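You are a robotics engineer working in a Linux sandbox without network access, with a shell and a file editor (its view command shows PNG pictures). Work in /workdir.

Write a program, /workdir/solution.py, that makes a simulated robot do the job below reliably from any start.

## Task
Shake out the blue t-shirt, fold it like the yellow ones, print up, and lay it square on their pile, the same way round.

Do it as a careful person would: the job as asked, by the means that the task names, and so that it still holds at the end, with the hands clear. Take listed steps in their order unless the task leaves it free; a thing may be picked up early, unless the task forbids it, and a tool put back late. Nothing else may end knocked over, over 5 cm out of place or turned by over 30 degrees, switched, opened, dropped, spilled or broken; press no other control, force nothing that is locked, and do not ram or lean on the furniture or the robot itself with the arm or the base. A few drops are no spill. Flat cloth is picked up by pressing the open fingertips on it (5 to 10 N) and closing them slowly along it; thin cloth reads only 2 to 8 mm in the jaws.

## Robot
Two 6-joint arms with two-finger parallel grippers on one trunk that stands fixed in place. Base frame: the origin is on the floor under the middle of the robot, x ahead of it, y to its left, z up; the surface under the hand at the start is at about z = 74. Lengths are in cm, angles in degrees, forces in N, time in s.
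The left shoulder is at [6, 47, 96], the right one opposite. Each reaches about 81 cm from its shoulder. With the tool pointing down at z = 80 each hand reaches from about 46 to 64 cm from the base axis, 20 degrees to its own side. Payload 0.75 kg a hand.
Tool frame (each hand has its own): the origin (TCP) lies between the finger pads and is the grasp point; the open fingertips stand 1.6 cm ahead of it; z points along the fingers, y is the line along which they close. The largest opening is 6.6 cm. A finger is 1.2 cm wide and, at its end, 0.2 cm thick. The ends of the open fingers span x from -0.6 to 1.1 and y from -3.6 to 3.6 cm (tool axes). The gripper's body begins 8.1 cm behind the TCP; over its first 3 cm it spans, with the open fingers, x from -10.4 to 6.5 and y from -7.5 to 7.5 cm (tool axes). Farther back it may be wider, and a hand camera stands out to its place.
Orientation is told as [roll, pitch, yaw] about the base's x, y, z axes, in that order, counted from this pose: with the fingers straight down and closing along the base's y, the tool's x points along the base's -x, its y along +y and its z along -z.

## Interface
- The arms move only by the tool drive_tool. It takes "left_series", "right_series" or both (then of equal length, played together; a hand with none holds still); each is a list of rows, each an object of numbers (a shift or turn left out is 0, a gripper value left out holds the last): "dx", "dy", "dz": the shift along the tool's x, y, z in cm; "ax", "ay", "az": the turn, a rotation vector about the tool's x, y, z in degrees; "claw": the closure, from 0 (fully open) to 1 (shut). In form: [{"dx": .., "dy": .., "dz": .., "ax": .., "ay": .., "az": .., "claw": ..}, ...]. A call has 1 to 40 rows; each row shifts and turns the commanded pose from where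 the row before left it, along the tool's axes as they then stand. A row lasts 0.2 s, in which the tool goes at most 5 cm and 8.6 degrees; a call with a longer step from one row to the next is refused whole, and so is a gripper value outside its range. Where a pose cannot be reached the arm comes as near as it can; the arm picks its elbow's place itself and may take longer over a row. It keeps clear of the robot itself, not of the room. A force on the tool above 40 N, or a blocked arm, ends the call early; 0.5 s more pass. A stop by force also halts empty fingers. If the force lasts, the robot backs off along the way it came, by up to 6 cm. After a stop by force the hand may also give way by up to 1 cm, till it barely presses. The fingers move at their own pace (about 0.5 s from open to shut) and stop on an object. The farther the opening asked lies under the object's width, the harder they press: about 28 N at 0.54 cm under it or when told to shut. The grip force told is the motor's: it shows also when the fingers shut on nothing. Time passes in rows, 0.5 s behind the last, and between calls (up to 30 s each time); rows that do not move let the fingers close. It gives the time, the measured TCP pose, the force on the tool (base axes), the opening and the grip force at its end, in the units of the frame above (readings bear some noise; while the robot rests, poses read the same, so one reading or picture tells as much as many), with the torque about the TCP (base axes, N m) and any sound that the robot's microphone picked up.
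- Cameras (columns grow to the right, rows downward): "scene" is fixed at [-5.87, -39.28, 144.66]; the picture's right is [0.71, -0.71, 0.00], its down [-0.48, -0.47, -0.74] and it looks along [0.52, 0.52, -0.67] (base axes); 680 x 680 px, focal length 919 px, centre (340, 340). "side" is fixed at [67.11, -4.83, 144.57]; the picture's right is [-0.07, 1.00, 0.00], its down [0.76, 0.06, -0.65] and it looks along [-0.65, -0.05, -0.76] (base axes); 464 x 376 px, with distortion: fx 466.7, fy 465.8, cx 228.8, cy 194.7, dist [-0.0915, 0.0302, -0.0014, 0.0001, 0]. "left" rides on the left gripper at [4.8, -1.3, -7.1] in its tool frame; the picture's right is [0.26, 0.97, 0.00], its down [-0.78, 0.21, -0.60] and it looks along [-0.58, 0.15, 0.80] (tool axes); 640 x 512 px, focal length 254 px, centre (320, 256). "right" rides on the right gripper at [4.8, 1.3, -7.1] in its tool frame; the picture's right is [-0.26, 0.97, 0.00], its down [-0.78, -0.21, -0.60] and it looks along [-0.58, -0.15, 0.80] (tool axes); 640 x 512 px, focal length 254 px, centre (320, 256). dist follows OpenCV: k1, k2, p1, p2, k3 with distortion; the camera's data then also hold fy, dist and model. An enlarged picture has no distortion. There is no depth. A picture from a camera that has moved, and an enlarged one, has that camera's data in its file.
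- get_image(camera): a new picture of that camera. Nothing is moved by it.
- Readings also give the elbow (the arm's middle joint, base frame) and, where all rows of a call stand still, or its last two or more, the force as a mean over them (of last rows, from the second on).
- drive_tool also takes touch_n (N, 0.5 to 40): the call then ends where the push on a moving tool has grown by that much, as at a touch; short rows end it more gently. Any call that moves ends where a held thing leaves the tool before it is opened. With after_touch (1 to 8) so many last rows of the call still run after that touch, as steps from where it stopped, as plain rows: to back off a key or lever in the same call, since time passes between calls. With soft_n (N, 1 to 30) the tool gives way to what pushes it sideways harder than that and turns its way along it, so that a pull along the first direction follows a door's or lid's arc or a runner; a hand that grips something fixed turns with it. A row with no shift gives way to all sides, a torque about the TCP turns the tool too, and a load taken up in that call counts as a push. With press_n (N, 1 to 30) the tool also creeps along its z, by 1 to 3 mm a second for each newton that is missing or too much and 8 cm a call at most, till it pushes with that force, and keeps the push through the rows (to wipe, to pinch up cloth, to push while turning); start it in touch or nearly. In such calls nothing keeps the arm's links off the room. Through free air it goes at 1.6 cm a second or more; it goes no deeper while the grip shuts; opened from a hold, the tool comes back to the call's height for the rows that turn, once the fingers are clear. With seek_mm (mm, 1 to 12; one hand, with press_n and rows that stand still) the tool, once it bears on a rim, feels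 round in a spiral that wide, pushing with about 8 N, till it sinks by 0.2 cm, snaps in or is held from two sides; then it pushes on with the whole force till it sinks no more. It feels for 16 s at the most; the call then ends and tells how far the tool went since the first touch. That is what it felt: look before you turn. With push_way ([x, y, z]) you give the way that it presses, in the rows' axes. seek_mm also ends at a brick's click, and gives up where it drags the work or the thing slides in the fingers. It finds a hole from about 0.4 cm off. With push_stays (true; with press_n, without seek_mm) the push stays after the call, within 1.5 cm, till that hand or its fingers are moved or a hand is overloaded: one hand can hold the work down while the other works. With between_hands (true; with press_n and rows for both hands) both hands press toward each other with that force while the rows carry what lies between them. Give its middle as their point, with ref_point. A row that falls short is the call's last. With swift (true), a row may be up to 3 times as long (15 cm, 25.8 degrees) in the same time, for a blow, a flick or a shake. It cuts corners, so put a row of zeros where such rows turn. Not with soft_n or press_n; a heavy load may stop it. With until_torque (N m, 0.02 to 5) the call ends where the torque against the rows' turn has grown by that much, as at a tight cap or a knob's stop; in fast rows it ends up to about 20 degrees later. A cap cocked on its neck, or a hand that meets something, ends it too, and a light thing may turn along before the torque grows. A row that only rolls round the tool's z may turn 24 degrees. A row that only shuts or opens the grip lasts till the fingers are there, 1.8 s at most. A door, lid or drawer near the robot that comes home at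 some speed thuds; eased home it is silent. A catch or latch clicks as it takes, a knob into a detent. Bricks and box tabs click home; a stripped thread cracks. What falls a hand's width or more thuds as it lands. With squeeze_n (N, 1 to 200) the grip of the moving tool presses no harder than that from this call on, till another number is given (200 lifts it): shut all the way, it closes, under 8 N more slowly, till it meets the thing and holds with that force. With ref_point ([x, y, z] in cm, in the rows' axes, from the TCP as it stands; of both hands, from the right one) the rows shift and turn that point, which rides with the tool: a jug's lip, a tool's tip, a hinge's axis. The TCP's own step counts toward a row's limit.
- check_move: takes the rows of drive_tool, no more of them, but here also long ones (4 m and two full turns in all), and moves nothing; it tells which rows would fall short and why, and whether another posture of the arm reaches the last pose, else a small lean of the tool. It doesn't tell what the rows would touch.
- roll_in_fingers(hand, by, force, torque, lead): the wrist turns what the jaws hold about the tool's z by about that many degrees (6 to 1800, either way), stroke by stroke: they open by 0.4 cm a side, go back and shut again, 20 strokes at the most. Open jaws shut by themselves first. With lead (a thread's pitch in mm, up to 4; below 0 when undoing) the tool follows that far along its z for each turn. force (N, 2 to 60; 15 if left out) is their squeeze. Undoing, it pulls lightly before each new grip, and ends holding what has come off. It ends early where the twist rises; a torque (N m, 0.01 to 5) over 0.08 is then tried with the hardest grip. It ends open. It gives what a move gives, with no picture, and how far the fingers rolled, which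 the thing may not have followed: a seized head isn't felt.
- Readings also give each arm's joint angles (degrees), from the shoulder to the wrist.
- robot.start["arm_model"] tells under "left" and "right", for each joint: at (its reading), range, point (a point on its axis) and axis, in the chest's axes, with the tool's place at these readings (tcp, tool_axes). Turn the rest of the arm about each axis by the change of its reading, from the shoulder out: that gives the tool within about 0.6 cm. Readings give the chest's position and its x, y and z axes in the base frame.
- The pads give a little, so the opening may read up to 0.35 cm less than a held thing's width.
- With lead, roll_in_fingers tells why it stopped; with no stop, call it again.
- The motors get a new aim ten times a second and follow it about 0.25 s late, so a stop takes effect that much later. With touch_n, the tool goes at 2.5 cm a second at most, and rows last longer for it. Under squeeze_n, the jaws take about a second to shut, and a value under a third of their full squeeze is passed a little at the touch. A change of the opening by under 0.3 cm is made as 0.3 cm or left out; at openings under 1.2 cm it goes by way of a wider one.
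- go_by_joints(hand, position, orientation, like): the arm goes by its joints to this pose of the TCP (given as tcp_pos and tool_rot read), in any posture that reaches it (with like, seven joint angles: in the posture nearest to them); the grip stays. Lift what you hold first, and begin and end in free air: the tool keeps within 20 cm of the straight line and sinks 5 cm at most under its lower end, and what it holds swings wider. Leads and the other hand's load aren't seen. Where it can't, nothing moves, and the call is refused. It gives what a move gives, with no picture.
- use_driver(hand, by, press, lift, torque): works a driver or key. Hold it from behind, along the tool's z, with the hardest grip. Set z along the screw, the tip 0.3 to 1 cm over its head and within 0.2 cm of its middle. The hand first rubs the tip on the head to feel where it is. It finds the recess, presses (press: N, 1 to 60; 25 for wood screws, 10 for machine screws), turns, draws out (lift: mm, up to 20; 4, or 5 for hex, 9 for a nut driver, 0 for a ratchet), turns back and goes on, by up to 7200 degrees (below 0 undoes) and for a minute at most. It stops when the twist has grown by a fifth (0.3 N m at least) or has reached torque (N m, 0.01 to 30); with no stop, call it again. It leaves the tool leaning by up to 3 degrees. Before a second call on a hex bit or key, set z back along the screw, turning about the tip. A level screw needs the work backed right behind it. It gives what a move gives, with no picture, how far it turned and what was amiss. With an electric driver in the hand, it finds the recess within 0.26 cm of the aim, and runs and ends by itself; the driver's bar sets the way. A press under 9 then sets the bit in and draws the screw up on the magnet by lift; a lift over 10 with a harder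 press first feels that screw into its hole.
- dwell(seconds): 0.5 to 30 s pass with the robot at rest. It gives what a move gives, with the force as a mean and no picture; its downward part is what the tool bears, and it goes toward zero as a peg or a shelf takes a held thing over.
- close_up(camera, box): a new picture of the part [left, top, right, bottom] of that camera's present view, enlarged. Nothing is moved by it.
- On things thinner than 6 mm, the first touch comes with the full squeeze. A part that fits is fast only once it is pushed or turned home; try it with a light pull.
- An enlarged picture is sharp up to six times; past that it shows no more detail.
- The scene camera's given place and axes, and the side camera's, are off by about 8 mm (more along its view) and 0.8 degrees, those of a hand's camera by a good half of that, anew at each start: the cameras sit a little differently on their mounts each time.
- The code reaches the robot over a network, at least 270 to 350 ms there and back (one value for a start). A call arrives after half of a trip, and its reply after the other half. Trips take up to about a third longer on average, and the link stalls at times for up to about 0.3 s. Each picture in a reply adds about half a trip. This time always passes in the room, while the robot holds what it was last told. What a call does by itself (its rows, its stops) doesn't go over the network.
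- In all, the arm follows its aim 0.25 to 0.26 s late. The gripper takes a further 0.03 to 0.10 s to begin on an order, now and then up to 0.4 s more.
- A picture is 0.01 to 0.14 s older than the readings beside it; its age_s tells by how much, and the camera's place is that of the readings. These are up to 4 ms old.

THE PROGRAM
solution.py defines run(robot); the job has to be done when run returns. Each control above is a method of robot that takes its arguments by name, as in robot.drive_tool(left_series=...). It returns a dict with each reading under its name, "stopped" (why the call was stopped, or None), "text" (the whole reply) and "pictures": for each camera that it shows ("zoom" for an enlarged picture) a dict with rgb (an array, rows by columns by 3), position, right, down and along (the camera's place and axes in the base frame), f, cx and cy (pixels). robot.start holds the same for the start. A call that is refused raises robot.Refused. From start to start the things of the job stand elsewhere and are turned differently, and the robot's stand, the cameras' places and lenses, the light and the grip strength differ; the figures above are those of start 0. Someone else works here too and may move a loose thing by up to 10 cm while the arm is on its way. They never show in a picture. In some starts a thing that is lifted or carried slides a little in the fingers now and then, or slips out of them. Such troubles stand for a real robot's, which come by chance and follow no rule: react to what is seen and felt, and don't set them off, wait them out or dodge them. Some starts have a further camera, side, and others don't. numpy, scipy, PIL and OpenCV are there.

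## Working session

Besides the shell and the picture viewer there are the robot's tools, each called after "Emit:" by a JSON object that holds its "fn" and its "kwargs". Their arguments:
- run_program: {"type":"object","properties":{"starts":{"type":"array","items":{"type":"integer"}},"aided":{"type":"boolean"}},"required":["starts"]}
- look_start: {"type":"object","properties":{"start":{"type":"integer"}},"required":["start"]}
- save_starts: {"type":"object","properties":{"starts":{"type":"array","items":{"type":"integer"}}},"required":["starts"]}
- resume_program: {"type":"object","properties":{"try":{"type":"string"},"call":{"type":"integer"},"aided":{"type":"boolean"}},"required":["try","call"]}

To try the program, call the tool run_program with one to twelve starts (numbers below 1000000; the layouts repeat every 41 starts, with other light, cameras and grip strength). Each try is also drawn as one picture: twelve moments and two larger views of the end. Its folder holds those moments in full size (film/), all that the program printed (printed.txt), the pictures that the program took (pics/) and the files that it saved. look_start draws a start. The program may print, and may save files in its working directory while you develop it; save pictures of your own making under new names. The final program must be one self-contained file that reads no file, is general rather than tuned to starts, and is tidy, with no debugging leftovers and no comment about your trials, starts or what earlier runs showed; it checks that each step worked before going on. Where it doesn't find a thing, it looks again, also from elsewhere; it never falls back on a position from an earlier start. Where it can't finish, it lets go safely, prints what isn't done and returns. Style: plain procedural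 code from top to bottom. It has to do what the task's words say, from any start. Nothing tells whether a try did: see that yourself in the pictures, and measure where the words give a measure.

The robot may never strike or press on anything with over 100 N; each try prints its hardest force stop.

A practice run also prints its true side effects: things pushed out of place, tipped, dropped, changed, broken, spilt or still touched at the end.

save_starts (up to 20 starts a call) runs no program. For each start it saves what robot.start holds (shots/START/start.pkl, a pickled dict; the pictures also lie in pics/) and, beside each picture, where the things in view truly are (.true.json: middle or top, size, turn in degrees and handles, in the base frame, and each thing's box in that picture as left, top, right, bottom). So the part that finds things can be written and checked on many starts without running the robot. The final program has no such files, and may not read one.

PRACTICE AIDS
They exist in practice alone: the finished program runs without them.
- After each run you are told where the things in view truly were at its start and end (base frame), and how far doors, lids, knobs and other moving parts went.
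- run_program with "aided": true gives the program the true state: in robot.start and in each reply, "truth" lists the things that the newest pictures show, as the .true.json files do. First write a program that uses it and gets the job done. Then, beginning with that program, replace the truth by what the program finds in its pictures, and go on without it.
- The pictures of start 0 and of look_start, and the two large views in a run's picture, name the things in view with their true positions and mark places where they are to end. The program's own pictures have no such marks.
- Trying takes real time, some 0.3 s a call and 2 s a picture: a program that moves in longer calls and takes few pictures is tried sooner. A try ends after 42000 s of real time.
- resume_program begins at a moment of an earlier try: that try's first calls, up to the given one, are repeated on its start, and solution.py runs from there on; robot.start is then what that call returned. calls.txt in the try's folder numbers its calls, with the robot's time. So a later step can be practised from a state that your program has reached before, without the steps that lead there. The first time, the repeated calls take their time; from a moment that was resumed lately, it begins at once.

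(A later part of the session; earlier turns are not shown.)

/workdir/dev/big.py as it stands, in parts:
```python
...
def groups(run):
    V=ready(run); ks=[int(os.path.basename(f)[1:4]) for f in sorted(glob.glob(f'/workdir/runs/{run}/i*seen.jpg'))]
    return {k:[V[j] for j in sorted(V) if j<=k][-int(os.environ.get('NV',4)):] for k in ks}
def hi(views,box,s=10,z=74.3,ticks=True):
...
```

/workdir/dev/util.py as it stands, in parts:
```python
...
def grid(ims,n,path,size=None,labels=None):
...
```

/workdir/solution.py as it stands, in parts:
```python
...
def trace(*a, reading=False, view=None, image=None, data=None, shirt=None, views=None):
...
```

```bash
cd /workdir; for s in 0 13 18 22 2 4 36 10 11 17 25 27; do echo "== $s"; grep -E "^(variant|lie|hem|fold|MISHAP|pinch|top|lay)" runs/011_start$s/trace.txt | cut -c1-170; done; cat dev/big.py dev/t17.py
```

```text
== 0
variant {'inset': 1.5, 'width': 17.5, 'extra': 1.0, 'over': 0.5, 'gap': 3.5, 'take_gap': 4}
pinch [(array([33.7,  0.8]), 16, 0), (array([ 38.4, -21.4]), -20, 0)]
hem 19.24 4 [30.22 -1.94]
pinch [(array([31.2, 13.2]), 228, 0), (array([ 32.5, -16.5]), -43, 0)]
lie [24.59 -0.91] -1.15 width 32.32 length 43.60 taper 0.78 end 179.21
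pinch [(array([64. ,  6.2]), -21, -39), (array([26.,  7.]), -1, 0)]
fold 11.70 3.00
== 13
variant {'inset': 2.4, 'width': 17.5, 'extra': 1.0, 'over': 0.5, 'gap': 4.2, 'take_gap': 5}
pinch [(array([34.1,  4.6]), 17, 0), (array([ 39.3, -17. ]), -17, 0)]
hem 11.70 2 [29.36 -1.01]
pinch [(array([30.9, 13.5]), 228, 0), (array([ 31.5, -16. ]), -38, 0)]
lie [25.07 -0.85] -0.22 width 31.85 length 43.38 taper 1.55 end 179.70
pinch [(array([64.6,  6.7]), -20, -39), (array([26.6,  6.8]), 0, 0)]
fold 11.20 3.50
lie [24.76  0.49] -0.64 width 23.70 length 43.47 taper 1.94 end 179.72
pinch [(array([26. , -4.1]), -1, 0), (array([62.1, -4.5]), 19, -39)]
fold 11.70 2.00
lie [24.8   1.34] 0.42 width 18.34 length 43.09 taper 2.60 end -179.29
pinch [(array([45. ,  8.5]), 90, 0), (array([45.1, -5.3]), 90, -33)]
lay 21.32 16.82 -0.32
top [-1.39  0.89] 1.50 20.81 22.12 0.91
== 18
variant {'inset': 3.2, 'width': 17.5, 'extra': 1.0, 'over': -1, 'gap': 3.5, 'take_gap': 3.5}
pinch [(array([32.2,  0.1]), 30, 0), (array([ 42.4, -19.8]), 3, 0)]
== 22
variant {'inset': 3.9, 'width': 17.5, 'extra': 1.0, 'over': -1, 'gap': 4.2, 'take_gap': 4}
pinch [(array([33.1,  2.8]), 42, 0), (array([ 47. , -14.4]), 5, 0)]
hem 14.53 4 [30.23 -2.1 ]
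pinch [(array([31.5, 12.6]), 226, 0), (array([ 32.9, -16.8]), -38, 0)]
lie [24.63 -1.  ] -0.97 width 31.63 length 43.62 taper 1.76 end 178.60
pinch [(array([63.8,  5.9]), -21, -39), (array([26.3,  6.5]), -1, 0)]
fold 11.70 3.00
lie [24.71 -0.45] -1.49 width 23.08 length 43.61 taper 2.50 end 179.17
pinch [(array([26.1, -4.8]), -1, 0), (array([63.6, -5.8]), 19, -39)]
fold 11.20 1.00
lie [25.13  0.67] 1.15 width 16.57 length 43.32 taper 2.61 end -180.00
pinch [(array([45.2,  5.8]), 91, 21), (array([45.4, -3.4]), 91, -39)]
lay 21.68 16.18 -2.91
top [-1.66  0.72] 2.50 22.60 19.82 0.91
== 2
variant {'inset': 1.5, 'width': 16.3, 'extra': 1.0, 'over': 0.5, 'gap': 3.5, 'take_gap': 5}
pinch [(array([26.3, -4. ]), 36, 0), (array([ 38.2, -22.8]), 0, 0)]
hem 13.28 0 [29.7  -0.53]
pinch [(array([31.3, 14. ]), 225, 0), (array([ 31.3, -15.4]), -43, 0)]
== 4
variant {'inset': 2.4, 'width': 16.3, 'extra': 1.0, 'over': 0.5, 'gap': 4.2, 'take_gap': 3.5}
pinch [(array([26.9,  6. ]), 23, 0), (array([ 35.2, -15. ]), -8, 0)]
hem 16.54 4 [29.91 -1.79]
pinch [(array([31.2, 13.5]), 223, 0), (array([ 32. , -16.5]), -42, 0)]
lie [24.56 -1.33] 1.65 width 31.74 length 43.40 taper 3.61 end -179.05
pinch [(array([63.8,  6.8]), -18, -39), (array([25.9,  5.7]), 2, 0)]
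fold 12.20 2.50
lie [24.27 -0.81] -0.37 width 23.01 length 43.66 taper 0.36 end -178.66
pinch [(array([25.9, -4.5]), 0, 0), (array([62.6, -4.7]), 20, -39)]
fold 11.70 2.00
lie [24.57 -0.66] 0.86 width 15.88 length 43.42 taper 0.92 end -177.97
pinch [(array([45.5,  5.3]), 91, 6), (array([45.7, -5.9]), 91, -39)]
lay 20.90 23.40 -7.56
top [-0.16 -0.44] -2.00 21.94 25.62 0.84
== 36
variant {'inset': 3.2, 'width': 16.3, 'extra': 1.0, 'over': -1, 'gap': 3.5, 'take_gap': 4}
pinch [(array([35. ,  2.2]), 14, 0), (array([ 38.5, -19.8]), -32, 0)]
hem 15.30 2 [29.51 -0.8 ]
pinch [(array([31.6, 14. ]), 225, 0), (array([ 31.6, -15.5]), -40, 0)]
lie [24.79 -1.1 ] -1.07 width 31.83 length 43.47 taper 1.29 end 178.38
pinch [(array([62.9,  5.2]), -21, -39), (array([26.4,  5.9]), -1, 0)]
fold 12.20 2.50
lie [25.27 -1.36] -0.82 width 22.61 length 43.27 taper 1.89 end -179.93
pinch [(array([26.7, -4.8]), -1, 0), (array([63.2, -5.4]), 19, -39)]
fold 11.20 1.00
lie [25.09  0.47] 0.22 width 15.59 length 42.86 taper 1.66 end -178.54
pinch [(array([45.4,  5.1]), 90, 21), (array([45.4, -4.1]), 90, -39)]
lay 21.04 17.54 -4.62
top [-0.86  0.8 ] 2.50 22.82 19.04 0.91
== 10
variant {'inset': 3.9, 'width': 16.3, 'extra': 1.0, 'over': -1, 'gap': 4.2, 'take_gap': 5}
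pinch [(array([23.2, -6.3]), 43, 27), (array([ 40.7, -20.2]), 21, 0)]
hem 15.50 2 [29.92 -0.99]
pinch [(array([31.9, 13.9]), 225, 0), (array([ 31.6, -15.4]), -41, 0)]
lie [25.21 -1.41] -0.02 width 31.82 length 43.52 taper 2.05 end 179.20
pinch [(array([63.2,  5.6]), -20, -39), (array([26.7,  5.7]), 0, 0)]
fold 11.70 3.00
lie [25.23 -1.15] -0.19 width 23.00 length 43.56 taper 4.15 end 179.32
pinch [(array([26.5, -4.8]), 0, 0), (array([62.8, -4.9]), 20, -39)]
fold 11.70 0.50
lie [26.43  1.33] -0.34 width 15.39 length 42.82 taper 2.35 end -179.42
pinch [(array([46.6,  6.1]), 90, 18), (array([46.6, -3.5]), 90, -39)]
lay 21.14 22.14 -2.52
top [-0.27 -0.39] 2.50 23.11 19.51 0.91
== 11
variant {'inset': 1.5, 'width': 18.3, 'extra': 1.0, 'over': 0.5, 'gap': 3.5, 'take_gap': 3.5}
pinch [(array([32.8, -2.6]), 37, 0), (array([ 46.1, -20.4]), 6, 0)]
hem 14.13 2 [28.97 -1.11]
pinch [(array([30.5, 13.4]), 226, 0), (array([ 31.2, -16. ]), -36, 0)]
lie [24.44 -1.51] -0.41 width 31.35 length 43.53 taper 3.61 end 179.07
pinch [(array([64.,  6.]), -20, -39), (array([26.2,  6.3]), 0, 0)]
fold 11.70 3.00
== 17
variant {'inset': 2.4, 'width': 18.3, 'extra': 1.0, 'over': 0.5, 'gap': 4.2, 'take_gap': 4}
pinch [(array([29.5,  6. ]), 48, 0), (array([45.1, -9.6]), 14, 0)]
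hem 14.73 2 [30.47 -0.72]
pinch [(array([31.7, 13.8]), 227, 0), (array([ 32.4, -15.5]), -40, 0)]
== 25
variant {'inset': 3.2, 'width': 18.3, 'extra': 1.0, 'over': -1, 'gap': 3.5, 'take_gap': 5}
pinch [(array([36.8,  0.6]), 16, 0), (array([ 42. , -21.4]), -16, 0)]
hem 15.88 0 [30.26 -0.09]
pinch [(array([31.8, 14.5]), 221, 0), (array([ 31.6, -15.3]), -43, 0)]
lie [24.63 -1.54] 0.49 width 31.58 length 43.79 taper 2.32 end -179.66
pinch [(array([63.9,  6.7]), -20, -36), (array([26.1,  6.4]), 0, 0)]
fold 12.20 2.50
lie [24.78 -1.33] 0.43 width 24.67 length 43.74 taper 0.79 end -178.84
pinch [(array([26.5, -6.8]), 0, 0), (array([64.5, -6.5]), 20, -39)]
fold 11.20 1.00
lie [24.8  -0.38] 2.36 width 18.40 length 43.29 taper 1.64 end -177.44
pinch [(array([44.9,  6.7]), 92, 0), (array([45.4, -5.5]), 92, -39)]
== 27
variant {'inset': 3.9, 'width': 18.3, 'extra': 1.0, 'over': -1, 'gap': 4.2, 'take_gap': 3.5}
pinch [(array([33.5, -2. ]), 12, 0), (array([ 38. , -23.8]), -18, 0)]
hem 13.27 0 [30.38 -0.6 ]
pinch [(array([31.7, 13.6]), 229, 0), (array([ 31.9, -15.5]), -43, 0)]
from lib import *
import lib
def groups(run):
    V=ready(run); ks=[int(os.path.basename(f)[1:4]) for f in sorted(glob.glob(f'/workdir/runs/{run}/i*seen.jpg'))]
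    return {k:[V[j] for j in sorted(V) if j<=k][-int(os.environ.get('NV',4)):] for k in ks}
def hi(views,box,s=10,z=74.3,ticks=True):
    X,Y=np.mgrid[box[1]:box[0]:-1/s,box[3]:box[2]:-1/s]; best=np.full(X.shape,999.); im=np.zeros(X.shape+(3,),np.uint8)
    for v in views:
        C,R=camera_pose(v); r=(np.dstack([X,Y,0*X+z])-C)@R; px=(v.f*r[...,:2]/np.maximum(r[...,2:],1e-3)+v.centre).astype(np.float32).clip(-9,9999)
        a=cv2.remap(v.rgb,px,None,cv2.INTER_CUBIC); ok=cv2.remap((~S.fingers[v.hand]).astype(np.uint8),px,None,0)>0
        sl=np.where(ok,np.hypot(X-C[0],Y-C[1])/(C[2]-z),999); im[sl<best]=a[sl<best]; best=np.minimum(best,sl)
    if ticks:
        for x in range(-100,100,10):
            if box[0]<x<box[1]: cv2.putText(im,'-%d'%x,(0,int((box[1]-x)*s)+4),0,.4,(255,255,255))
            if box[2]<x<box[3]: cv2.putText(im,'|%d'%x,(int((box[3]-x)*s)-1,im.shape[0]-4),0,.4,(255,255,255))
    return im
if __name__=='__main__':
    # big.py out scale cols box run:idx,idx ...
    out,s,cols=sys.argv[1],float(sys.argv[2]),int(sys.argv[3]); box=eval(sys.argv[4]); ims=[];lab=[]
    for a in sys.argv[5:]:
        run,idx=a.split(':'); r,st=run.split('_'); G=groups(f'{r}_start{st}'); ks=list(G)
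        for i in idx.split(','):
            if -len(ks)<=int(i)<len(ks): ims.append(hi(G[ks[int(i)]],box,s)); lab.append(f'{st}:{ks[int(i)]}')
            else: ims.append(np.zeros((4,4,3),np.uint8)); lab.append('')
    grid(ims,cols,f'/workdir/v/{out}.jpg',labels=lab)
from lib import *
import big
ims=[];lab=[]
for s in sys.argv[2:]:
    d=f'/workdir/runs/{sys.argv[1]}_start{s}/'
    for p in ('raised_left','raised_right','hang_s*'):
        f=glob.glob(d+f'i*_{p}.jpg'); ims.append(cv2.resize(cv2.imread(f[-1])[...,::-1],(480,384)) if f else np.zeros((384,480,3),np.uint8)); lab.append(f'{s} {p}')
    G=big.groups(f'{sys.argv[1]}_start{s}'); ims.append(big.hi(G[list(G)[-1]],(24,60,-22,23),480/45)); lab.append('end')
grid(ims,4,'/workdir/v/a.jpg',labels=lab)
```

```bash
cd /workdir; for s in 0 11; do echo "== $s"; grep -B12 -A14 "^STOP" runs/011_start$s/trace.txt | cut -c1-200 | grep -v "^  File\|^    [a-z]"; done; for s in 18 2 17 25 27; do echo "== $s"; grep -B12 "^STOP" runs/011_start$s/trace.txt | cut -c1-200; done
```

```text
== 0
      r goal [26.   7.  79.1] err [-0.  -0.2 -0.8] tilt 1 F [0.5, 0.8, 2.2] w 3.44
#72 move 3 real 2797 t 156.3 
      l goal [63.1  6.6 74.7] err [ 0.4 -0.6  0.8] tilt 40 F [-10.5, 8.8, 12.3] w 3.48
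      r goal [26.   7.  75.1] err [0.  0.3 0.7] tilt 0 F [-2.1, -8.2, 15.4] w 3.42
#73 move 4 real 3017 t 163.3 
      l goal [63.1  6.6 74.7] err [ 0.5 -0.6  0.9] tilt 40 F [-7.2, 4.5, 9.0] w 0.36
      r goal [26.   7.  75.1] err [0.1 0.5 0.8] tilt 1 F [-1.1, -5.3, 13.4] w 0.28
fold 11.70 3.00
#74 move 16 real 3150 t 167.5 
      l goal [63.6  4.3 80.1] err [ 0.1 -0.8 -0.3] tilt 39 F [-0.9, -0.8, 2.5] w 0.36
      r goal [25.6  4.5 80.4] err [ 0.1 -0.6 -0.8] tilt 1 F [-3.3, -9.5, 1.2] w 0.28
      !! left hand out of reach, approached as far as the arm can row 16 (row 16: joint 2 at its end (1 is at the shoulder); short by 0.8 cm and 2.0 degrees)
STOP Traceback (most recent call last):
    ~~~~~^^^^^^^^^^^^^^^^^^^^^^^^^^^^^^^
                ~~~~^^^^^^^^^^^^^^^^^^^^^^^^^^^^^^^^^^^^^^^^^^^
                    ~~~~~~~~~^^^^^^^^^^
    ~~~~^^^^^^^^^^^^^^^^^^^^^^^^^^^^^^^^^^^^^^^^^^^^^^^^^^^^^^^^^^^^^^^^^^^^^^^^^^^^^^^^^^^^^^^^^^^^^^^^^^^^^^^^^^^^
         leg(-inward, lift, rows=2), leg(end - 5.5, rest + 3, step=2.5))
         ^^^^^^^^^^^^^^^^^^^^^^^^^^^^^^^^^^^^^^^^^^^^^^^^^^^^^^^^^^^^^^^
== 11
      r goal [26.2  6.3 75.1] err [-0.   0.2  1. ] tilt 0 F [-4.4, -11.4, 16.1] w 3.46
#73 move 4 real 2906 t 160.2 
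      l goal [63.   6.4 74.7] err [ 0.5 -0.2  1.2] tilt 41 F [-0.8, 0.7, 12.0] w 0.31
      r goal [26.2  6.3 75.1] err [0.1 0.5 0.9] tilt 1 F [1.6, 3.0, 16.9] w 0.26
fold 11.70 3.00
#74 move 16 real 3041 t 164.4 
      l goal [63.6  4.1 80. ] err [-0.3 -0.2 -1.1] tilt 38 F [-10.8, 8.0, 2.8] w 0.30
      r goal [25.8  3.8 80.4] err [-0.  -0.6 -0.8] tilt 1 F [-2.2, -7.7, 1.0] w 0.24
#75 move 6 real 3109 t 166.2 
      l goal [63.7  9.5 77.2] err [ 0.  -0.3 -0.8] tilt 30 F [2.3, -3.6, 1.2] w 0.30
      r goal [25.8  9.3 77.4] err [ 0.1 -0.2 -0.6] tilt 1 F [-4.4, -14.4, 1.6] w 0.25
      !! right hand out of reach, approached as far as the arm can row 5 (row 5: joint 2 at its end (1 is at the shoulder); short by 0.3 cm and 0.0 degrees)
STOP Traceback (most recent call last):
    ~~~~~^^^^^^^^^^^^^^^^^^^^^^^^^^^^^^^
                ~~~~^^^^^^^^^^^^^^^^^^^^^^^^^^^^^^^^^^^^^^^^^^^
                    ~~~~~~~~~^^^^^^^^^^
    ~~~~^^^^^^^^^^^^^^^^^^^^^^^^^^^^^^^^^^^^^^^^^^
== 18
      r goal [ 42.4 -19.8  85.6] err [ 0.  -0.3 -0.2] tilt 1 F [2.0, 0.6, 2.5] w 3.51
#32 snap left
#33 snap right
#34 move 2 real 241 t 60.5 
      l goal [32.2  0.1 79.1] err [-0.2  0.3  0.1] tilt 1 F [0.9, -1.5, 1.5] w 3.49
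      r goal [ 42.4 -19.8  79.1] err [-0.1 -0.1 -0.1] tilt 1 F [1.0, -0.2, 1.5] w 3.51
#35 move 3 real 270 t 62.0 
      l goal [32.2  0.1 75.1] err [-0.  -0.1  0.7] tilt 0 F [-5.7, 8.5, 12.2] w 3.46
      r goal [ 42.4 -19.8  75.1] err [0.2 0.2 0.6] tilt 0 F [-2.7, -2.5, 14.3] w 3.47
#36 move 4 real 529 t 64.5 stopped in row 3 (right hand): the held thing left the tool; the commanded pose is now the measured one
      l goal [32.2  0.1 75.1] err [ 0.2 -0.3  0.7] tilt 1 F [-1.9, 2.0, 5.4] w 0.76
      r goal [ 42.4 -19.8  75.1] err [0.2 0.7 0.6] tilt 1 F [-3.1, -0.4, 5.3] w 0.85
STOP Traceback (most recent call last):
== 2
#60 move 2 real 1676 t 121.2 
      l goal [31.3 14.  79.1] err [-0.   0.1 -0.3] tilt 0 F [0.7, -1.4, 2.2] w 3.59
      r goal [ 31.3 -15.4  79.1] err [-0.1 -0.   0.1] tilt 0 F [1.2, 1.1, 2.4] w 3.51
#61 move 3 real 1717 t 122.6 
      l goal [31.3 14.  75.1] err [ 0.2 -0.1  0.6] tilt 1 F [-2.9, 3.6, 16.7] w 3.54
      r goal [ 31.3 -15.4  75.1] err [0.1 0.2 0.7] tilt 1 F [-1.8, -2.5, 15.2] w 3.46
#62 move 4 real 2123 t 130.3 
      l goal [31.3 14.  75.1] err [ 0.4 -0.4  0.6] tilt 1 F [0.7, 1.2, 15.2] w 0.78
      r goal [ 31.3 -15.4  75.1] err [0.2 0.4 0.7] tilt 1 F [0.3, 1.1, 15.1] w 0.27
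#63 move 12 real 2183 t 132.4 stopped in row 4 (left hand): the held thing left the tool; the commanded pose is now the measured one
      l goal [ 38.5  13.2 123. ] err [ -6.7   0.9 -37. ] tilt 1 F [0.2, -0.2, -0.6] w 0.00
      r goal [ 38.6 -15.1 123. ] err [ -6.7  -0.3 -36.8] tilt 2 F [-0.3, -0.9, -0.1] w 0.27
STOP Traceback (most recent call last):
== 17
#60 move 2 real 1429 t 120.7 
      l goal [31.7 13.8 79.1] err [-0.  -0.1 -0. ] tilt 0 F [0.7, -1.5, 2.9] w 3.58
      r goal [ 32.4 -15.5  79.1] err [-0.   0.1  0.2] tilt 0 F [1.2, 0.4, 2.5] w 3.47
#61 move 3 real 1460 t 122.1 
      l goal [31.7 13.8 75.1] err [ 0.2 -0.4  0.7] tilt 1 F [-1.1, 1.6, 16.6] w 3.50
      r goal [ 32.4 -15.5  75.1] err [0.2 0.3 0.6] tilt 1 F [-1.0, 0.1, 12.7] w 3.39
#62 move 4 real 1951 t 129.2 
      l goal [31.7 13.8 75.1] err [ 0.4 -0.6  0.7] tilt 2 F [1.0, 0.0, 15.0] w 0.87
      r goal [ 32.4 -15.5  75.1] err [0.3 0.4 0.6] tilt 1 F [0.5, 1.9, 13.9] w 0.34
#63 move 11 real 2098 t 131.3 stopped in row 4 (left hand): the held thing left the tool; the commanded pose is now the measured one
      l goal [ 38.5  13.1 123. ] err [ -6.1   0.6 -35.6] tilt 1 F [-1.7, 1.2, -0.7] w 0.00
      r goal [ 38.6 -15.1 123. ] err [ -5.5  -0.5 -35.6] tilt 1 F [-0.5, -0.3, -0.7] w 0.34
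STOP Traceback (most recent call last):
== 25
      r goal [45.5 -6.5 85.2] err [-0.4 -0.5 -0.6] tilt 39 F [-6.4, -4.3, 1.2] w 5.08
#111 snap left
#112 snap right
#113 move 2 real 3782 t 243.5 
      l goal [44.9  6.7 79.1] err [0.3 0.1 0. ] tilt 0 F [3.0, -2.8, 2.3] w 4.97
      r goal [45.5 -6.5 78.7] err [-0.3 -0.2 -0.6] tilt 39 F [-3.1, -3.2, 1.8] w 5.08
#114 move 3 real 3850 t 245.5 
      l goal [44.9  6.7 75.1] err [ 0.2 -0.1  0.8] tilt 0 F [-2.7, 2.7, 11.9] w 4.93
      r goal [45.5 -6.5 74.7] err [0.6 0.6 1.5] tilt 40 F [-2.6, -1.8, 16.0] w 5.00
#115 move 4 real 4014 t 248.4 stopped in row 3 (left hand): the held thing left the tool; the commanded pose is now the measured one
      l goal [44.9  6.7 75.1] err [ 0.3 -0.3  0.8] tilt 1 F [-0.2, 0.4, 4.9] w 1.15
      r goal [45.5 -6.5 74.7] err [0.7 0.8 1.6] tilt 41 F [0.0, -1.1, 3.8] w 1.04
STOP Traceback (most recent call last):
== 27
#60 move 2 real 1617 t 116.4 
      l goal [31.7 13.6 79.1] err [0.  0.3 0.1] tilt 0 F [1.1, -1.2, 1.4] w 3.59
      r goal [ 31.9 -15.5  79.1] err [ 0.2 -0.1  0.2] tilt 0 F [0.7, 0.6, 2.8] w 3.45
#61 move 3 real 1658 t 117.8 
      l goal [31.7 13.6 75.1] err [ 0.2 -0.2  0.7] tilt 1 F [-1.3, 4.5, 16.4] w 3.55
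      r goal [ 31.9 -15.5  75.1] err [0.2 0.2 0.8] tilt 1 F [-0.4, -2.7, 15.1] w 3.40
#62 move 4 real 2061 t 125.7 
      l goal [31.7 13.6 75.1] err [ 0.3 -0.4  0.7] tilt 1 F [0.6, -0.9, 15.3] w 0.70
      r goal [ 31.9 -15.5  75.1] err [0.4 0.4 0.9] tilt 2 F [0.2, -2.2, 13.6] w 0.26
#63 move 11 real 2192 t 127.8 stopped in row 4 (left hand): the held thing left the tool; the commanded pose is now the measured one
      l goal [ 38.5  13.1 123. ] err [ -6.3   0.4 -36.4] tilt 1 F [-0.2, 1.1, -0.2] w 0.00
      r goal [ 38.6 -15.  123. ] err [ -6.1  -0.6 -36.4] tilt 2 F [0.1, 0.3, -0.4] w 0.24
STOP Traceback (most recent call last):
```

```bash
cd /workdir; ls runs/011_start2 | head -80 | tr '\n' ' '; echo; grep -n "left the tool" runs/011_start2/calls.txt | cut -c1-600; tail -22 runs/011_start0/calls.txt | cut -c1-300
```

```text
calls.txt film film.png i036_seen.jpg i055_seen.jpg i075_seen.jpg pics printed.txt solution.py trace.txt v004.pkl v004.png v005.pkl v005.png v007.pkl v007.png v008.pkl v008.png v010.pkl v010.png v011.pkl v011.png v013.pkl v013.png v014.pkl v014.png v016.pkl v016.png v017.pkl v017.png v019.pkl v019.png v020.pkl v020.png v022.pkl v022.png v023.pkl v023.png v025.pkl v025.png v026.pkl v026.png v028.pkl v028.png v030.pkl v030.png v034.pkl v034.png v036.pkl v036.png v038.pkl v038.png v039.pkl v039.png v051.pkl v051.png v052.pkl v052.png v054.pkl v054.png v055.pkl v055.png v058.pkl v058.png v059.pkl v059.png v071.pkl v071.png v072.pkl v072.png v074.pkl v074.png v075.pkl v075.png 
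64 144.3 s get_image
65 146.6 s drive_tool
66 146.9 s get_image
67 147.6 s get_image
68 152.2 s drive_tool
69 152.7 s get_image
70 153.3 s get_image
71 154.7 s drive_tool
72 156.3 s drive_tool
73 163.3 s drive_tool
74 167.5 s drive_tool
75 170.0 s drive_tool
76 171.2 s drive_tool
77 172.3 s go_by_joints
78 173.7 s drive_tool
79 174.9 s go_by_joints
80 178.1 s drive_tool
81 178.5 s get_image
82 179.0 s get_image
83 181.3 s drive_tool
84 181.6 s get_image
85 182.2 s get_image
```

```bash
cd /workdir/dev; python3 big.py a 6 4 '(18,76,-32,30)' 011_13:1,2,3,4 011_22:1,2,3,4 011_4:1,2,3,4 011_36:1,2,3,4 011_10:1,2,3,4 && python3 - <<'E'
from PIL import Image
print(Image.open('/workdir/v/a.jpg').size)
E
sed -n '/^def pinch/,/^def let_go/p' ../runs/010_start0/solution.py; sed -n '/^def corner_wishes/,/^def /p' ../runs/010_start0/solution.py
```

```text
(1488, 1740)
def pinch(grips, press=0.5):
    """Take the cloth's edge: the inner finger presses on its spot while the outer one closes along the table."""
    if None in grips.values():
        raise Mishap("no grip within reach")

    def leg(height, share=1.0, apart=0.0, **more):
        away = apart * unit(np.r_[grips["left"].spot - grips["right"].spot, 0])
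        poses = {hand: tips_at(hand, jaws_at(g, height, share) + SIDE[hand] * away, g.frame, g.gap * share)
                 for hand, g in grips.items()}
        return {**poses, **more}

    apart = max(0.0, 30 - norm(grips["left"].spot - grips["right"].spot)) / 2
    trace("pinch", [(g.spot.round(1), round(g.yaw), g.lean) for g in grips.values()])
    move(leg(18.0, apart=apart), leg(8.0), leg(3.5))
    trim(grips)
    move(leg(0.7), leg(-press), leg(-press))
    move(leg(-press, 0.0, rows=4), leg(-press + 0.2, 0.0))
    S.holding = {hand: grip for hand, grip in grips.items() if width(hand) > HELD}
    if len(S.holding) < len(grips):
        raise Missed("the pinch missed")


def let_go(way=(0.0, 0.0), gap=3.0):
```

View /workdir/v/a.jpg

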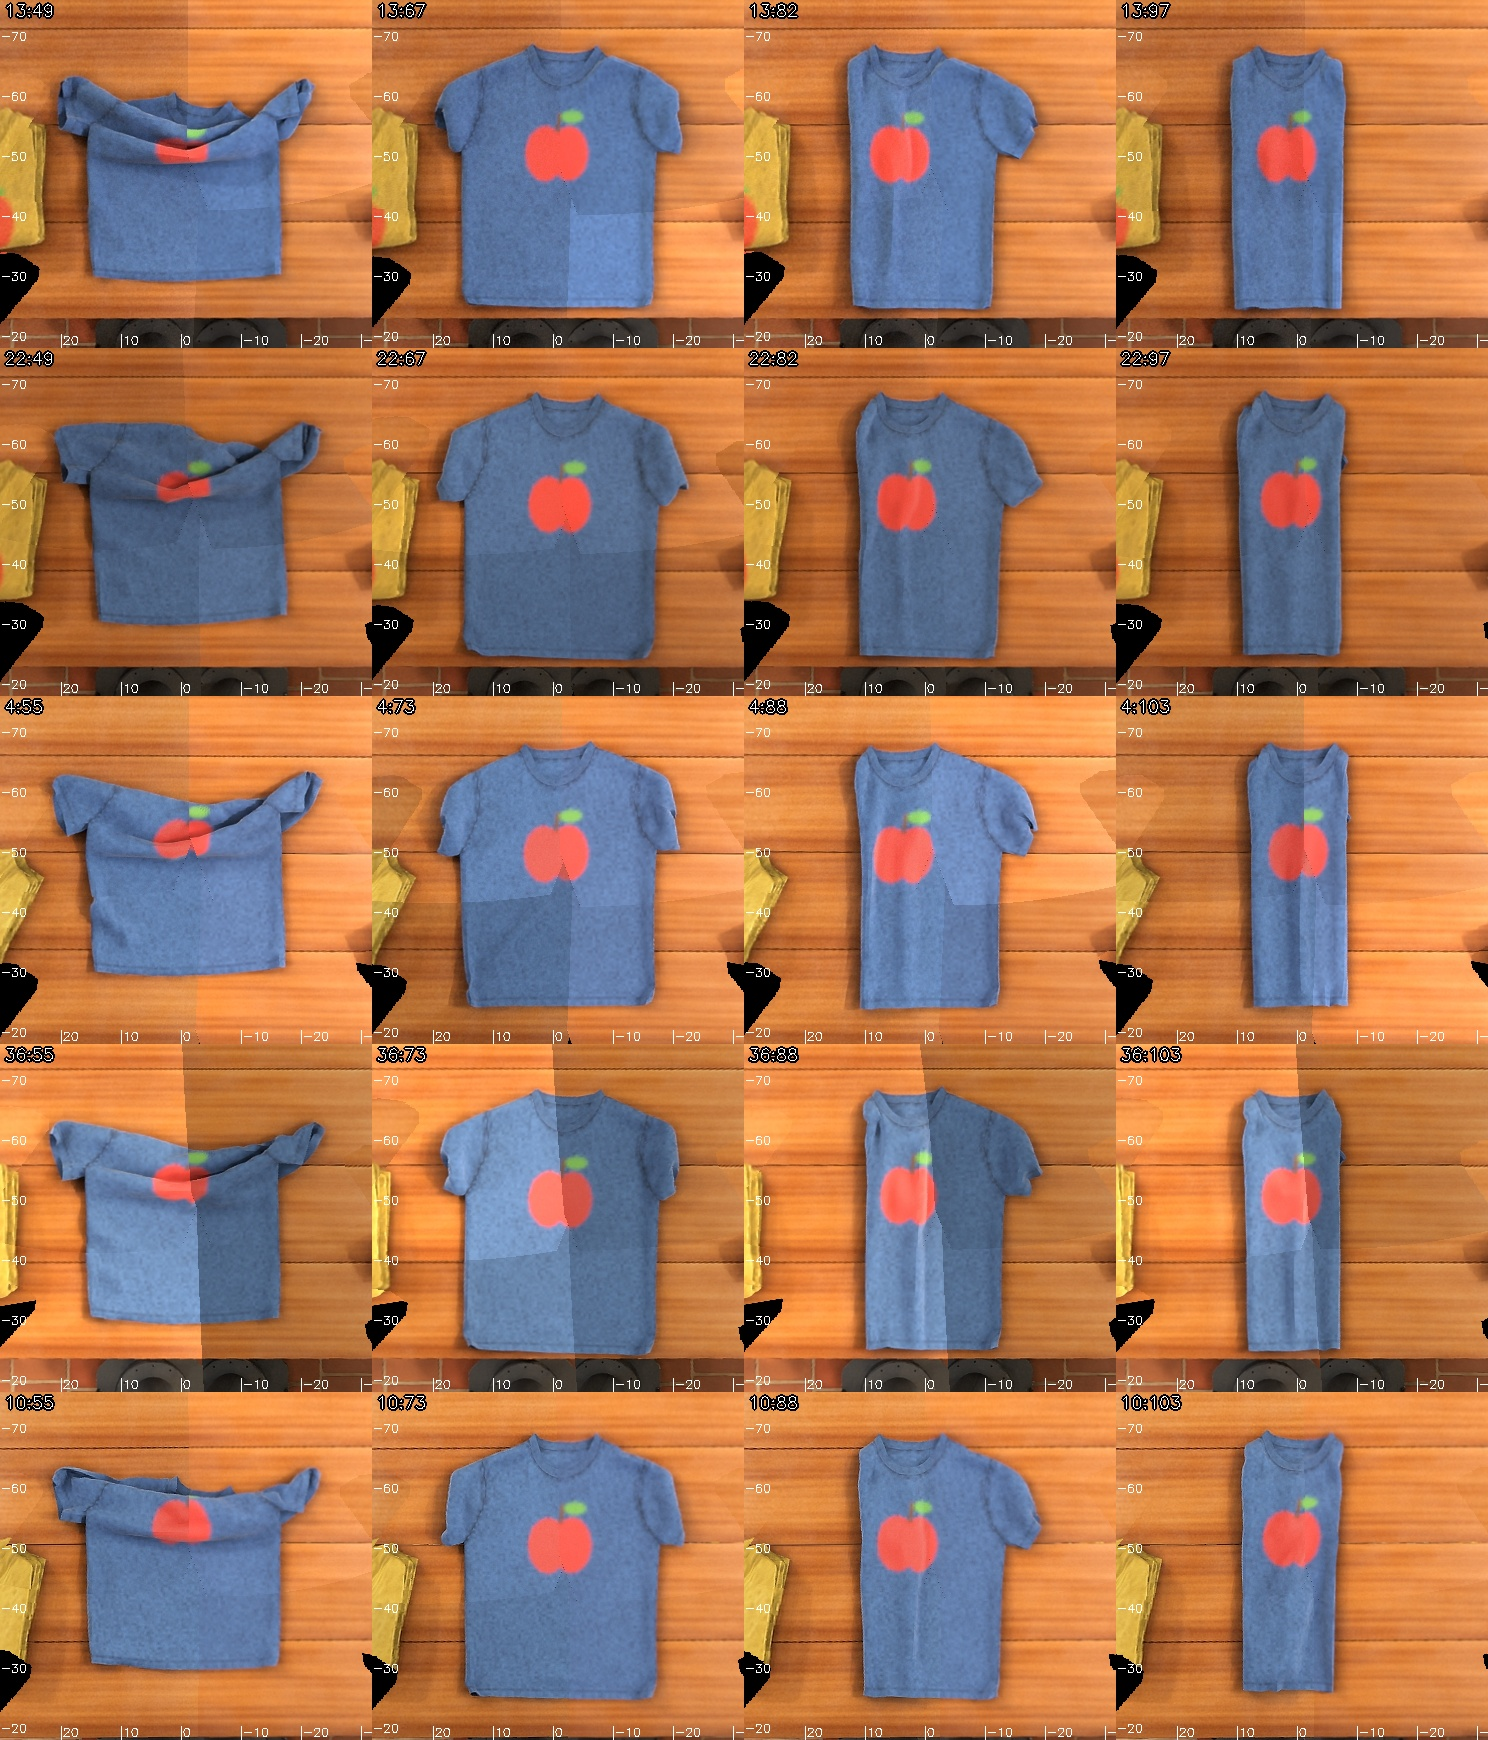

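```bash
cd /workdir; grep -n -A8 "^def jaws_at\|^def corner_grip\|^def grip_corner" runs/010_start0/solution.py; grep -n "corner" runs/010_start0/solution.py | head -30; for r in 009 010 011; do for d in runs/${r}_start*; do python3 - $d <<'E'
import sys,re
L=open(sys.argv[1]+'/trace.txt').read().split('\n'); out=[]
for i,l in enumerate(L):
    if l.startswith('pinch'):
        for j in range(i,min(i+30,len(L)-2)):
            if re.match(r'#\d+ move',L[j]):
                w=[float(L[j+k].split(' w ')[-1]) for k in(1,2)]
                if max(w)<2: out.append('%.2f/%.2f'%tuple(w)); break
print(sys.argv[1][5:],*out)
E
done; done
```

```text
672:def jaws_at(grip, height, share):
673-    """The middle between the fingertips when the jaws have this share of the grip's opening."""
674-    level, rise = grip.gap * share / 2 * heading(grip.tip)
675-    return above(grip.spot + grip.sweep * level * grip.way, height + rise)
676-
677-
678-def grip_near(hand, shirt, corner, other, **more):
679-    """A grip on a corner of the shirt or, if that is out of reach, a little way along its edges."""
680-    for step in (0, -5, 5, -10, 10, -16, 16):
453:    corners = cv2.convexHull(cv2.findNonZero(mask.astype(np.uint8)))
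454:    return cv2.fillConvexPoly(np.zeros(mask.shape, np.uint8), corners, 1) > 0
505:def corner_at(shape, index):
512:def find_corners(shape):
514:    return [corner_at(shape, index) for index in np.flatnonzero(sharpest & (shape.shares < 0.44))]
517:def corner_toward(shape, way):
518:    return corner_at(shape, int((shape.points @ unit(way) - 6.0 * shape.shares).argmax()))
537:    """Two square corners a body's width apart with a straight edge between, or None."""
538:    corners, found = [c for c in find_corners(shape) if c.share < 0.41], []
539:    for first in corners:
540:        for second in corners:
555:    return SimpleNamespace(corners=[first, second], up=inward, middle=(first.place + second.place) / 2)
625:def corners_of(box):
678:def grip_near(hand, shirt, corner, other, **more):
679:    """A grip on a corner of the shirt or, if that is out of reach, a little way along its edges."""
681:        near = corner_at(shirt, (corner.index + step) % len(shirt.points))
685:    raise Mishap("a corner is out of the %s hand's reach" % hand)
783:    return corners_of(S.pile)[:, 1].min()
861:def spread_by_corners(shirt, skip=0):
862:    """Shake the heap out by two sharp corners that lie far apart, and lay it down toward the robot."""
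863:    corners = find_corners(shirt)
864:    pairs = sorted(((a, b) for a in corners for b in corners if a.place[1] > b.place[1]),
873:        raise Mishap("no two corners within reach")
881:    """Shake the shirt out by its hem's corners and lay it print up, the hem near the robot."""
882:    left, right = sorted(hem.corners, key=lambda corner: -corner.place[1])
1006:                if corners_of(pile)[:, 1].min() > bound:
1034:        out, common = SIDE[hand] * lie.across, (edges[other], swing, corners_of(pile)[(hand == "left")::2])
1112:        if b: s += '\n      own %s neck %s open %s' % (b.get('own_corners'), b.get('neck'), b.get('lies_open'))
1118:    if shirt is not None: image=show(views,shirt.mask,[c.place for c in find_corners(shirt)],ink=shirt.ink)
1156:    if hem is None: hem=SimpleNamespace(corners=[corner_toward(s,(1,a)) for a in (-0.8,0.8)])
009_start0 0.24/0.28 0.22/0.26 0.28/0.26 0.32/0.28
009_start10 0.23/0.26
009_start11 0.22/0.24 0.23/0.29 0.21/0.26 0.60/0.29 0.21/0.32 0.53/0.38
009_start13 0.23/0.24 0.35/0.24 0.25/0.40 0.54/0.25 0.24/0.20
009_start17 0.25/0.31 0.28/0.25 0.25/0.31 0.36/0.25 0.34/0.25 0.22/0.42
009_start18 0.27/0.23 0.23/0.25 0.23/0.34 0.43/0.23 0.22/0.20 0.68/0.65
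009_start2 0.24/0.24 0.24/0.27 0.22/0.30 0.38/0.27
009_start22 0.25/0.28 0.22/0.28 0.19/0.28 0.34/0.31 0.22/0.28 0.81/0.19
009_start25 0.22/0.25 0.22/0.29 0.22/0.29 0.29/0.29
009_start27 0.24/0.24 0.22/0.22 0.19/0.32 0.39/0.22
009_start36 0.23/0.24 0.25/0.26 0.26/0.24 0.31/0.28 0.20/0.20 0.19/0.00
009_start4 0.29/0.25 0.29/0.34 0.32/0.25 0.58/0.34
010_start0 0.22/0.24 0.28/0.22 0.50/0.22 0.22/0.26 0.40/0.40
010_start10 0.26/0.26 0.23/0.32 0.38/0.32 0.41/0.32 0.26/0.35
010_start11 0.23/0.29 0.33/0.33 0.38/0.69 0.70/0.27
010_start13 0.23/0.24 0.25/0.31 0.86/0.20 0.38/0.62
010_start17 0.25/0.28 0.25/0.22 0.36/0.31 0.31/0.31
010_start18 0.25/0.25 0.22/0.23 1.04/1.46
010_start2 0.24/0.24 0.35/0.22 0.51/0.38 0.30/0.30 0.51/0.22
010_start22 0.22/0.25 0.22/0.28 0.37/0.34 0.34/0.59
010_start25 0.25/0.22 0.22/0.29 0.32/0.40 0.22/0.58 0.43/0.43
010_start27 0.22/0.24 0.20/0.26 0.42/0.37 0.46/0.36 0.31/0.20
010_start36 0.23/0.24 0.23/0.26 0.37/0.38 0.34/0.34 0.62/0.47
010_start4 0.31/0.31 0.25/0.25 0.77/0.83 0.85/0.77
011_start0 0.26/0.28 0.28/0.26 0.36/0.28
011_start10 0.26/0.70 0.20/0.29 0.38/0.38 0.87/0.29 0.61/0.35
011_start11 0.23/0.23 0.65/0.71 0.31/0.26
011_start13 0.28/0.82 0.26/0.25 0.37/0.36 0.35/0.36 0.73/0.74
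011_start17 0.25/0.25 0.87/0.34
011_start18 0.76/0.85
011_start2 0.57/0.24 0.78/0.27
011_start22 0.22/0.31 0.25/0.25 0.37/0.37 0.31/0.37 0.43/0.65
011_start25 0.25/0.25 0.68/0.29 0.32/0.32 0.29/0.29 1.15/1.04
011_start27 0.26/0.26 0.70/0.26
011_start36 0.24/0.74 0.24/0.28 0.34/0.80 0.79/0.20 0.64/0.37
011_start4 0.25/0.27 0.68/0.83 0.83/0.34 0.45/0.36 0.43/0.79
```

```bash
cd /workdir/dev; cat t15.py; sed -n '/^def grip_near/,/^def /p;/^def plan_grip/,/^def /p' ../runs/010_start0/solution.py; python3 t17.py 011 2>/dev/null; cat > t18.py <<'E'
from lib import *
import big
ims=[];lab=[]
for s in sys.argv[2:]:
    d=f'/workdir/runs/{sys.argv[1]}_start{s}/'
    for p in ('hang_left','hang_right','hang_s*'):
        f=glob.glob(d+f'i*_{p}.jpg'); ims.append(cv2.resize(cv2.imread(f[-1])[...,::-1],(450,360)) if f else np.zeros((360,450,3),np.uint8)); lab.append(f'{s} {p}')
    os.environ['NV']='2'; G=big.groups(f'{sys.argv[1]}_start{s}')
    P=[l for l in open(d+'trace.txt') if l.startswith('pile')][-1]; c=np.array(P.split('[')[1].split(']')[0].split(),float)
    ims.append(big.hi(G[list(G)[-1]][-1:],(c[0]-16,c[0]+16,c[1]-16,c[1]+16),360/32,z=79.2)); lab.append('end')
grid(ims,4,'/workdir/v/a.jpg',labels=lab)
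E
python3 t18.py 011 13 22 4 36 10
```

```text
from lib import *
import big
ims=[];lab=[]
for s in (18,11,22,17):
    d=f'/workdir/runs/009_start{s}/'
    for p in ('hang','laid'):
        f=glob.glob(d+f'i*_{p}.jpg')[0]; ims.append(cv2.resize(cv2.imread(f)[60:560,60:560,::-1],(450,450))); lab.append(f'{s} {p}')
    os.environ['NV']='2'; G=big.groups(f'009_start{s}'); ks=list(G)
    for v in G[ks[6]]:
        C,R=camera_pose(v); c=C+R[:,2]*0
        ims.append(big.hi([v],(C[0]-19,C[0]+19,C[1]-19,C[1]+19),450/38,z=79.5)); lab.append('top')
grid(ims,4,'/workdir/v/a.jpg',labels=lab)
def plan_grip(hand, edge, out, other, swing=0.0, to=(), slack=30, gap=3.5, inset=(1.7, 0.9), sweep=1.0, tip=0.0):
    """A grip on the cloth's edge that closes about along `out` with both fingertips level, leans as
    little as it takes and leaves room for the `other` hand's place; or None. The hand is to turn
    by `swing` on its way `to` further places."""
    def strain(yaw):
        outward = [bearing(np.subtract(place, S.shoulder[hand][:2])) for place in (edge, *to)]
        roll = wrap(yaw - outward[0])
        return max([abs(roll)] + [abs(roll + swing + outward[0] - later) for later in outward[1:]])

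    choices = [(abs(lean) + 0.6 * abs(off) + 0.1 * strain(bearing(out) + off + flip), lean, off, flip)
               for off in range(-slack, slack + 1, 10) for flip in (-90, 90) for lean in range(-42, 43, 3)
               if strain(bearing(out) + off + flip) < 152]
    for cost, lean, off, flip in sorted(choices):
        way, yaw = turned(out, off), bearing(out) + off + flip
        grip = SimpleNamespace(spot=edge - inset[0] * out - inset[1] * way, way=way, yaw=yaw, gap=gap, cost=cost, lean=lean,
                               frame=tilted(tool_axes([0, lean, yaw]), -way, tip), sweep=sweep, tip=tip)
        places = [jaws_at(grip, rise, share) - TIP * grip.frame[:, 2] for share, rise in ((1, 0.0), (0, 0.0), (1, 6.0))]
        if all(body_clear(place, grip.frame) and fingers_clear(place, grip.frame, gap) and reaches(hand, place, grip.frame)
               and on_own_side(place, grip.frame, edge, other) for place in places):
            return grip
    return None


def jaws_at(grip, height, share):
def grip_near(hand, shirt, corner, other, **more):
    """A grip on a corner of the shirt or, if that is out of reach, a little way along its edges."""
    for step in (0, -5, 5, -10, 10, -16, 16):
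        near = corner_at(shirt, (corner.index + step) % len(shirt.points))
        grip = plan_grip(hand, near.place, near.out, other, slack=40, **more)
        if grip:
            return grip
    raise Mishap("a corner is out of the %s hand's reach" % hand)


def tips_at(hand, place, frame, gap=None, strict=True):
```

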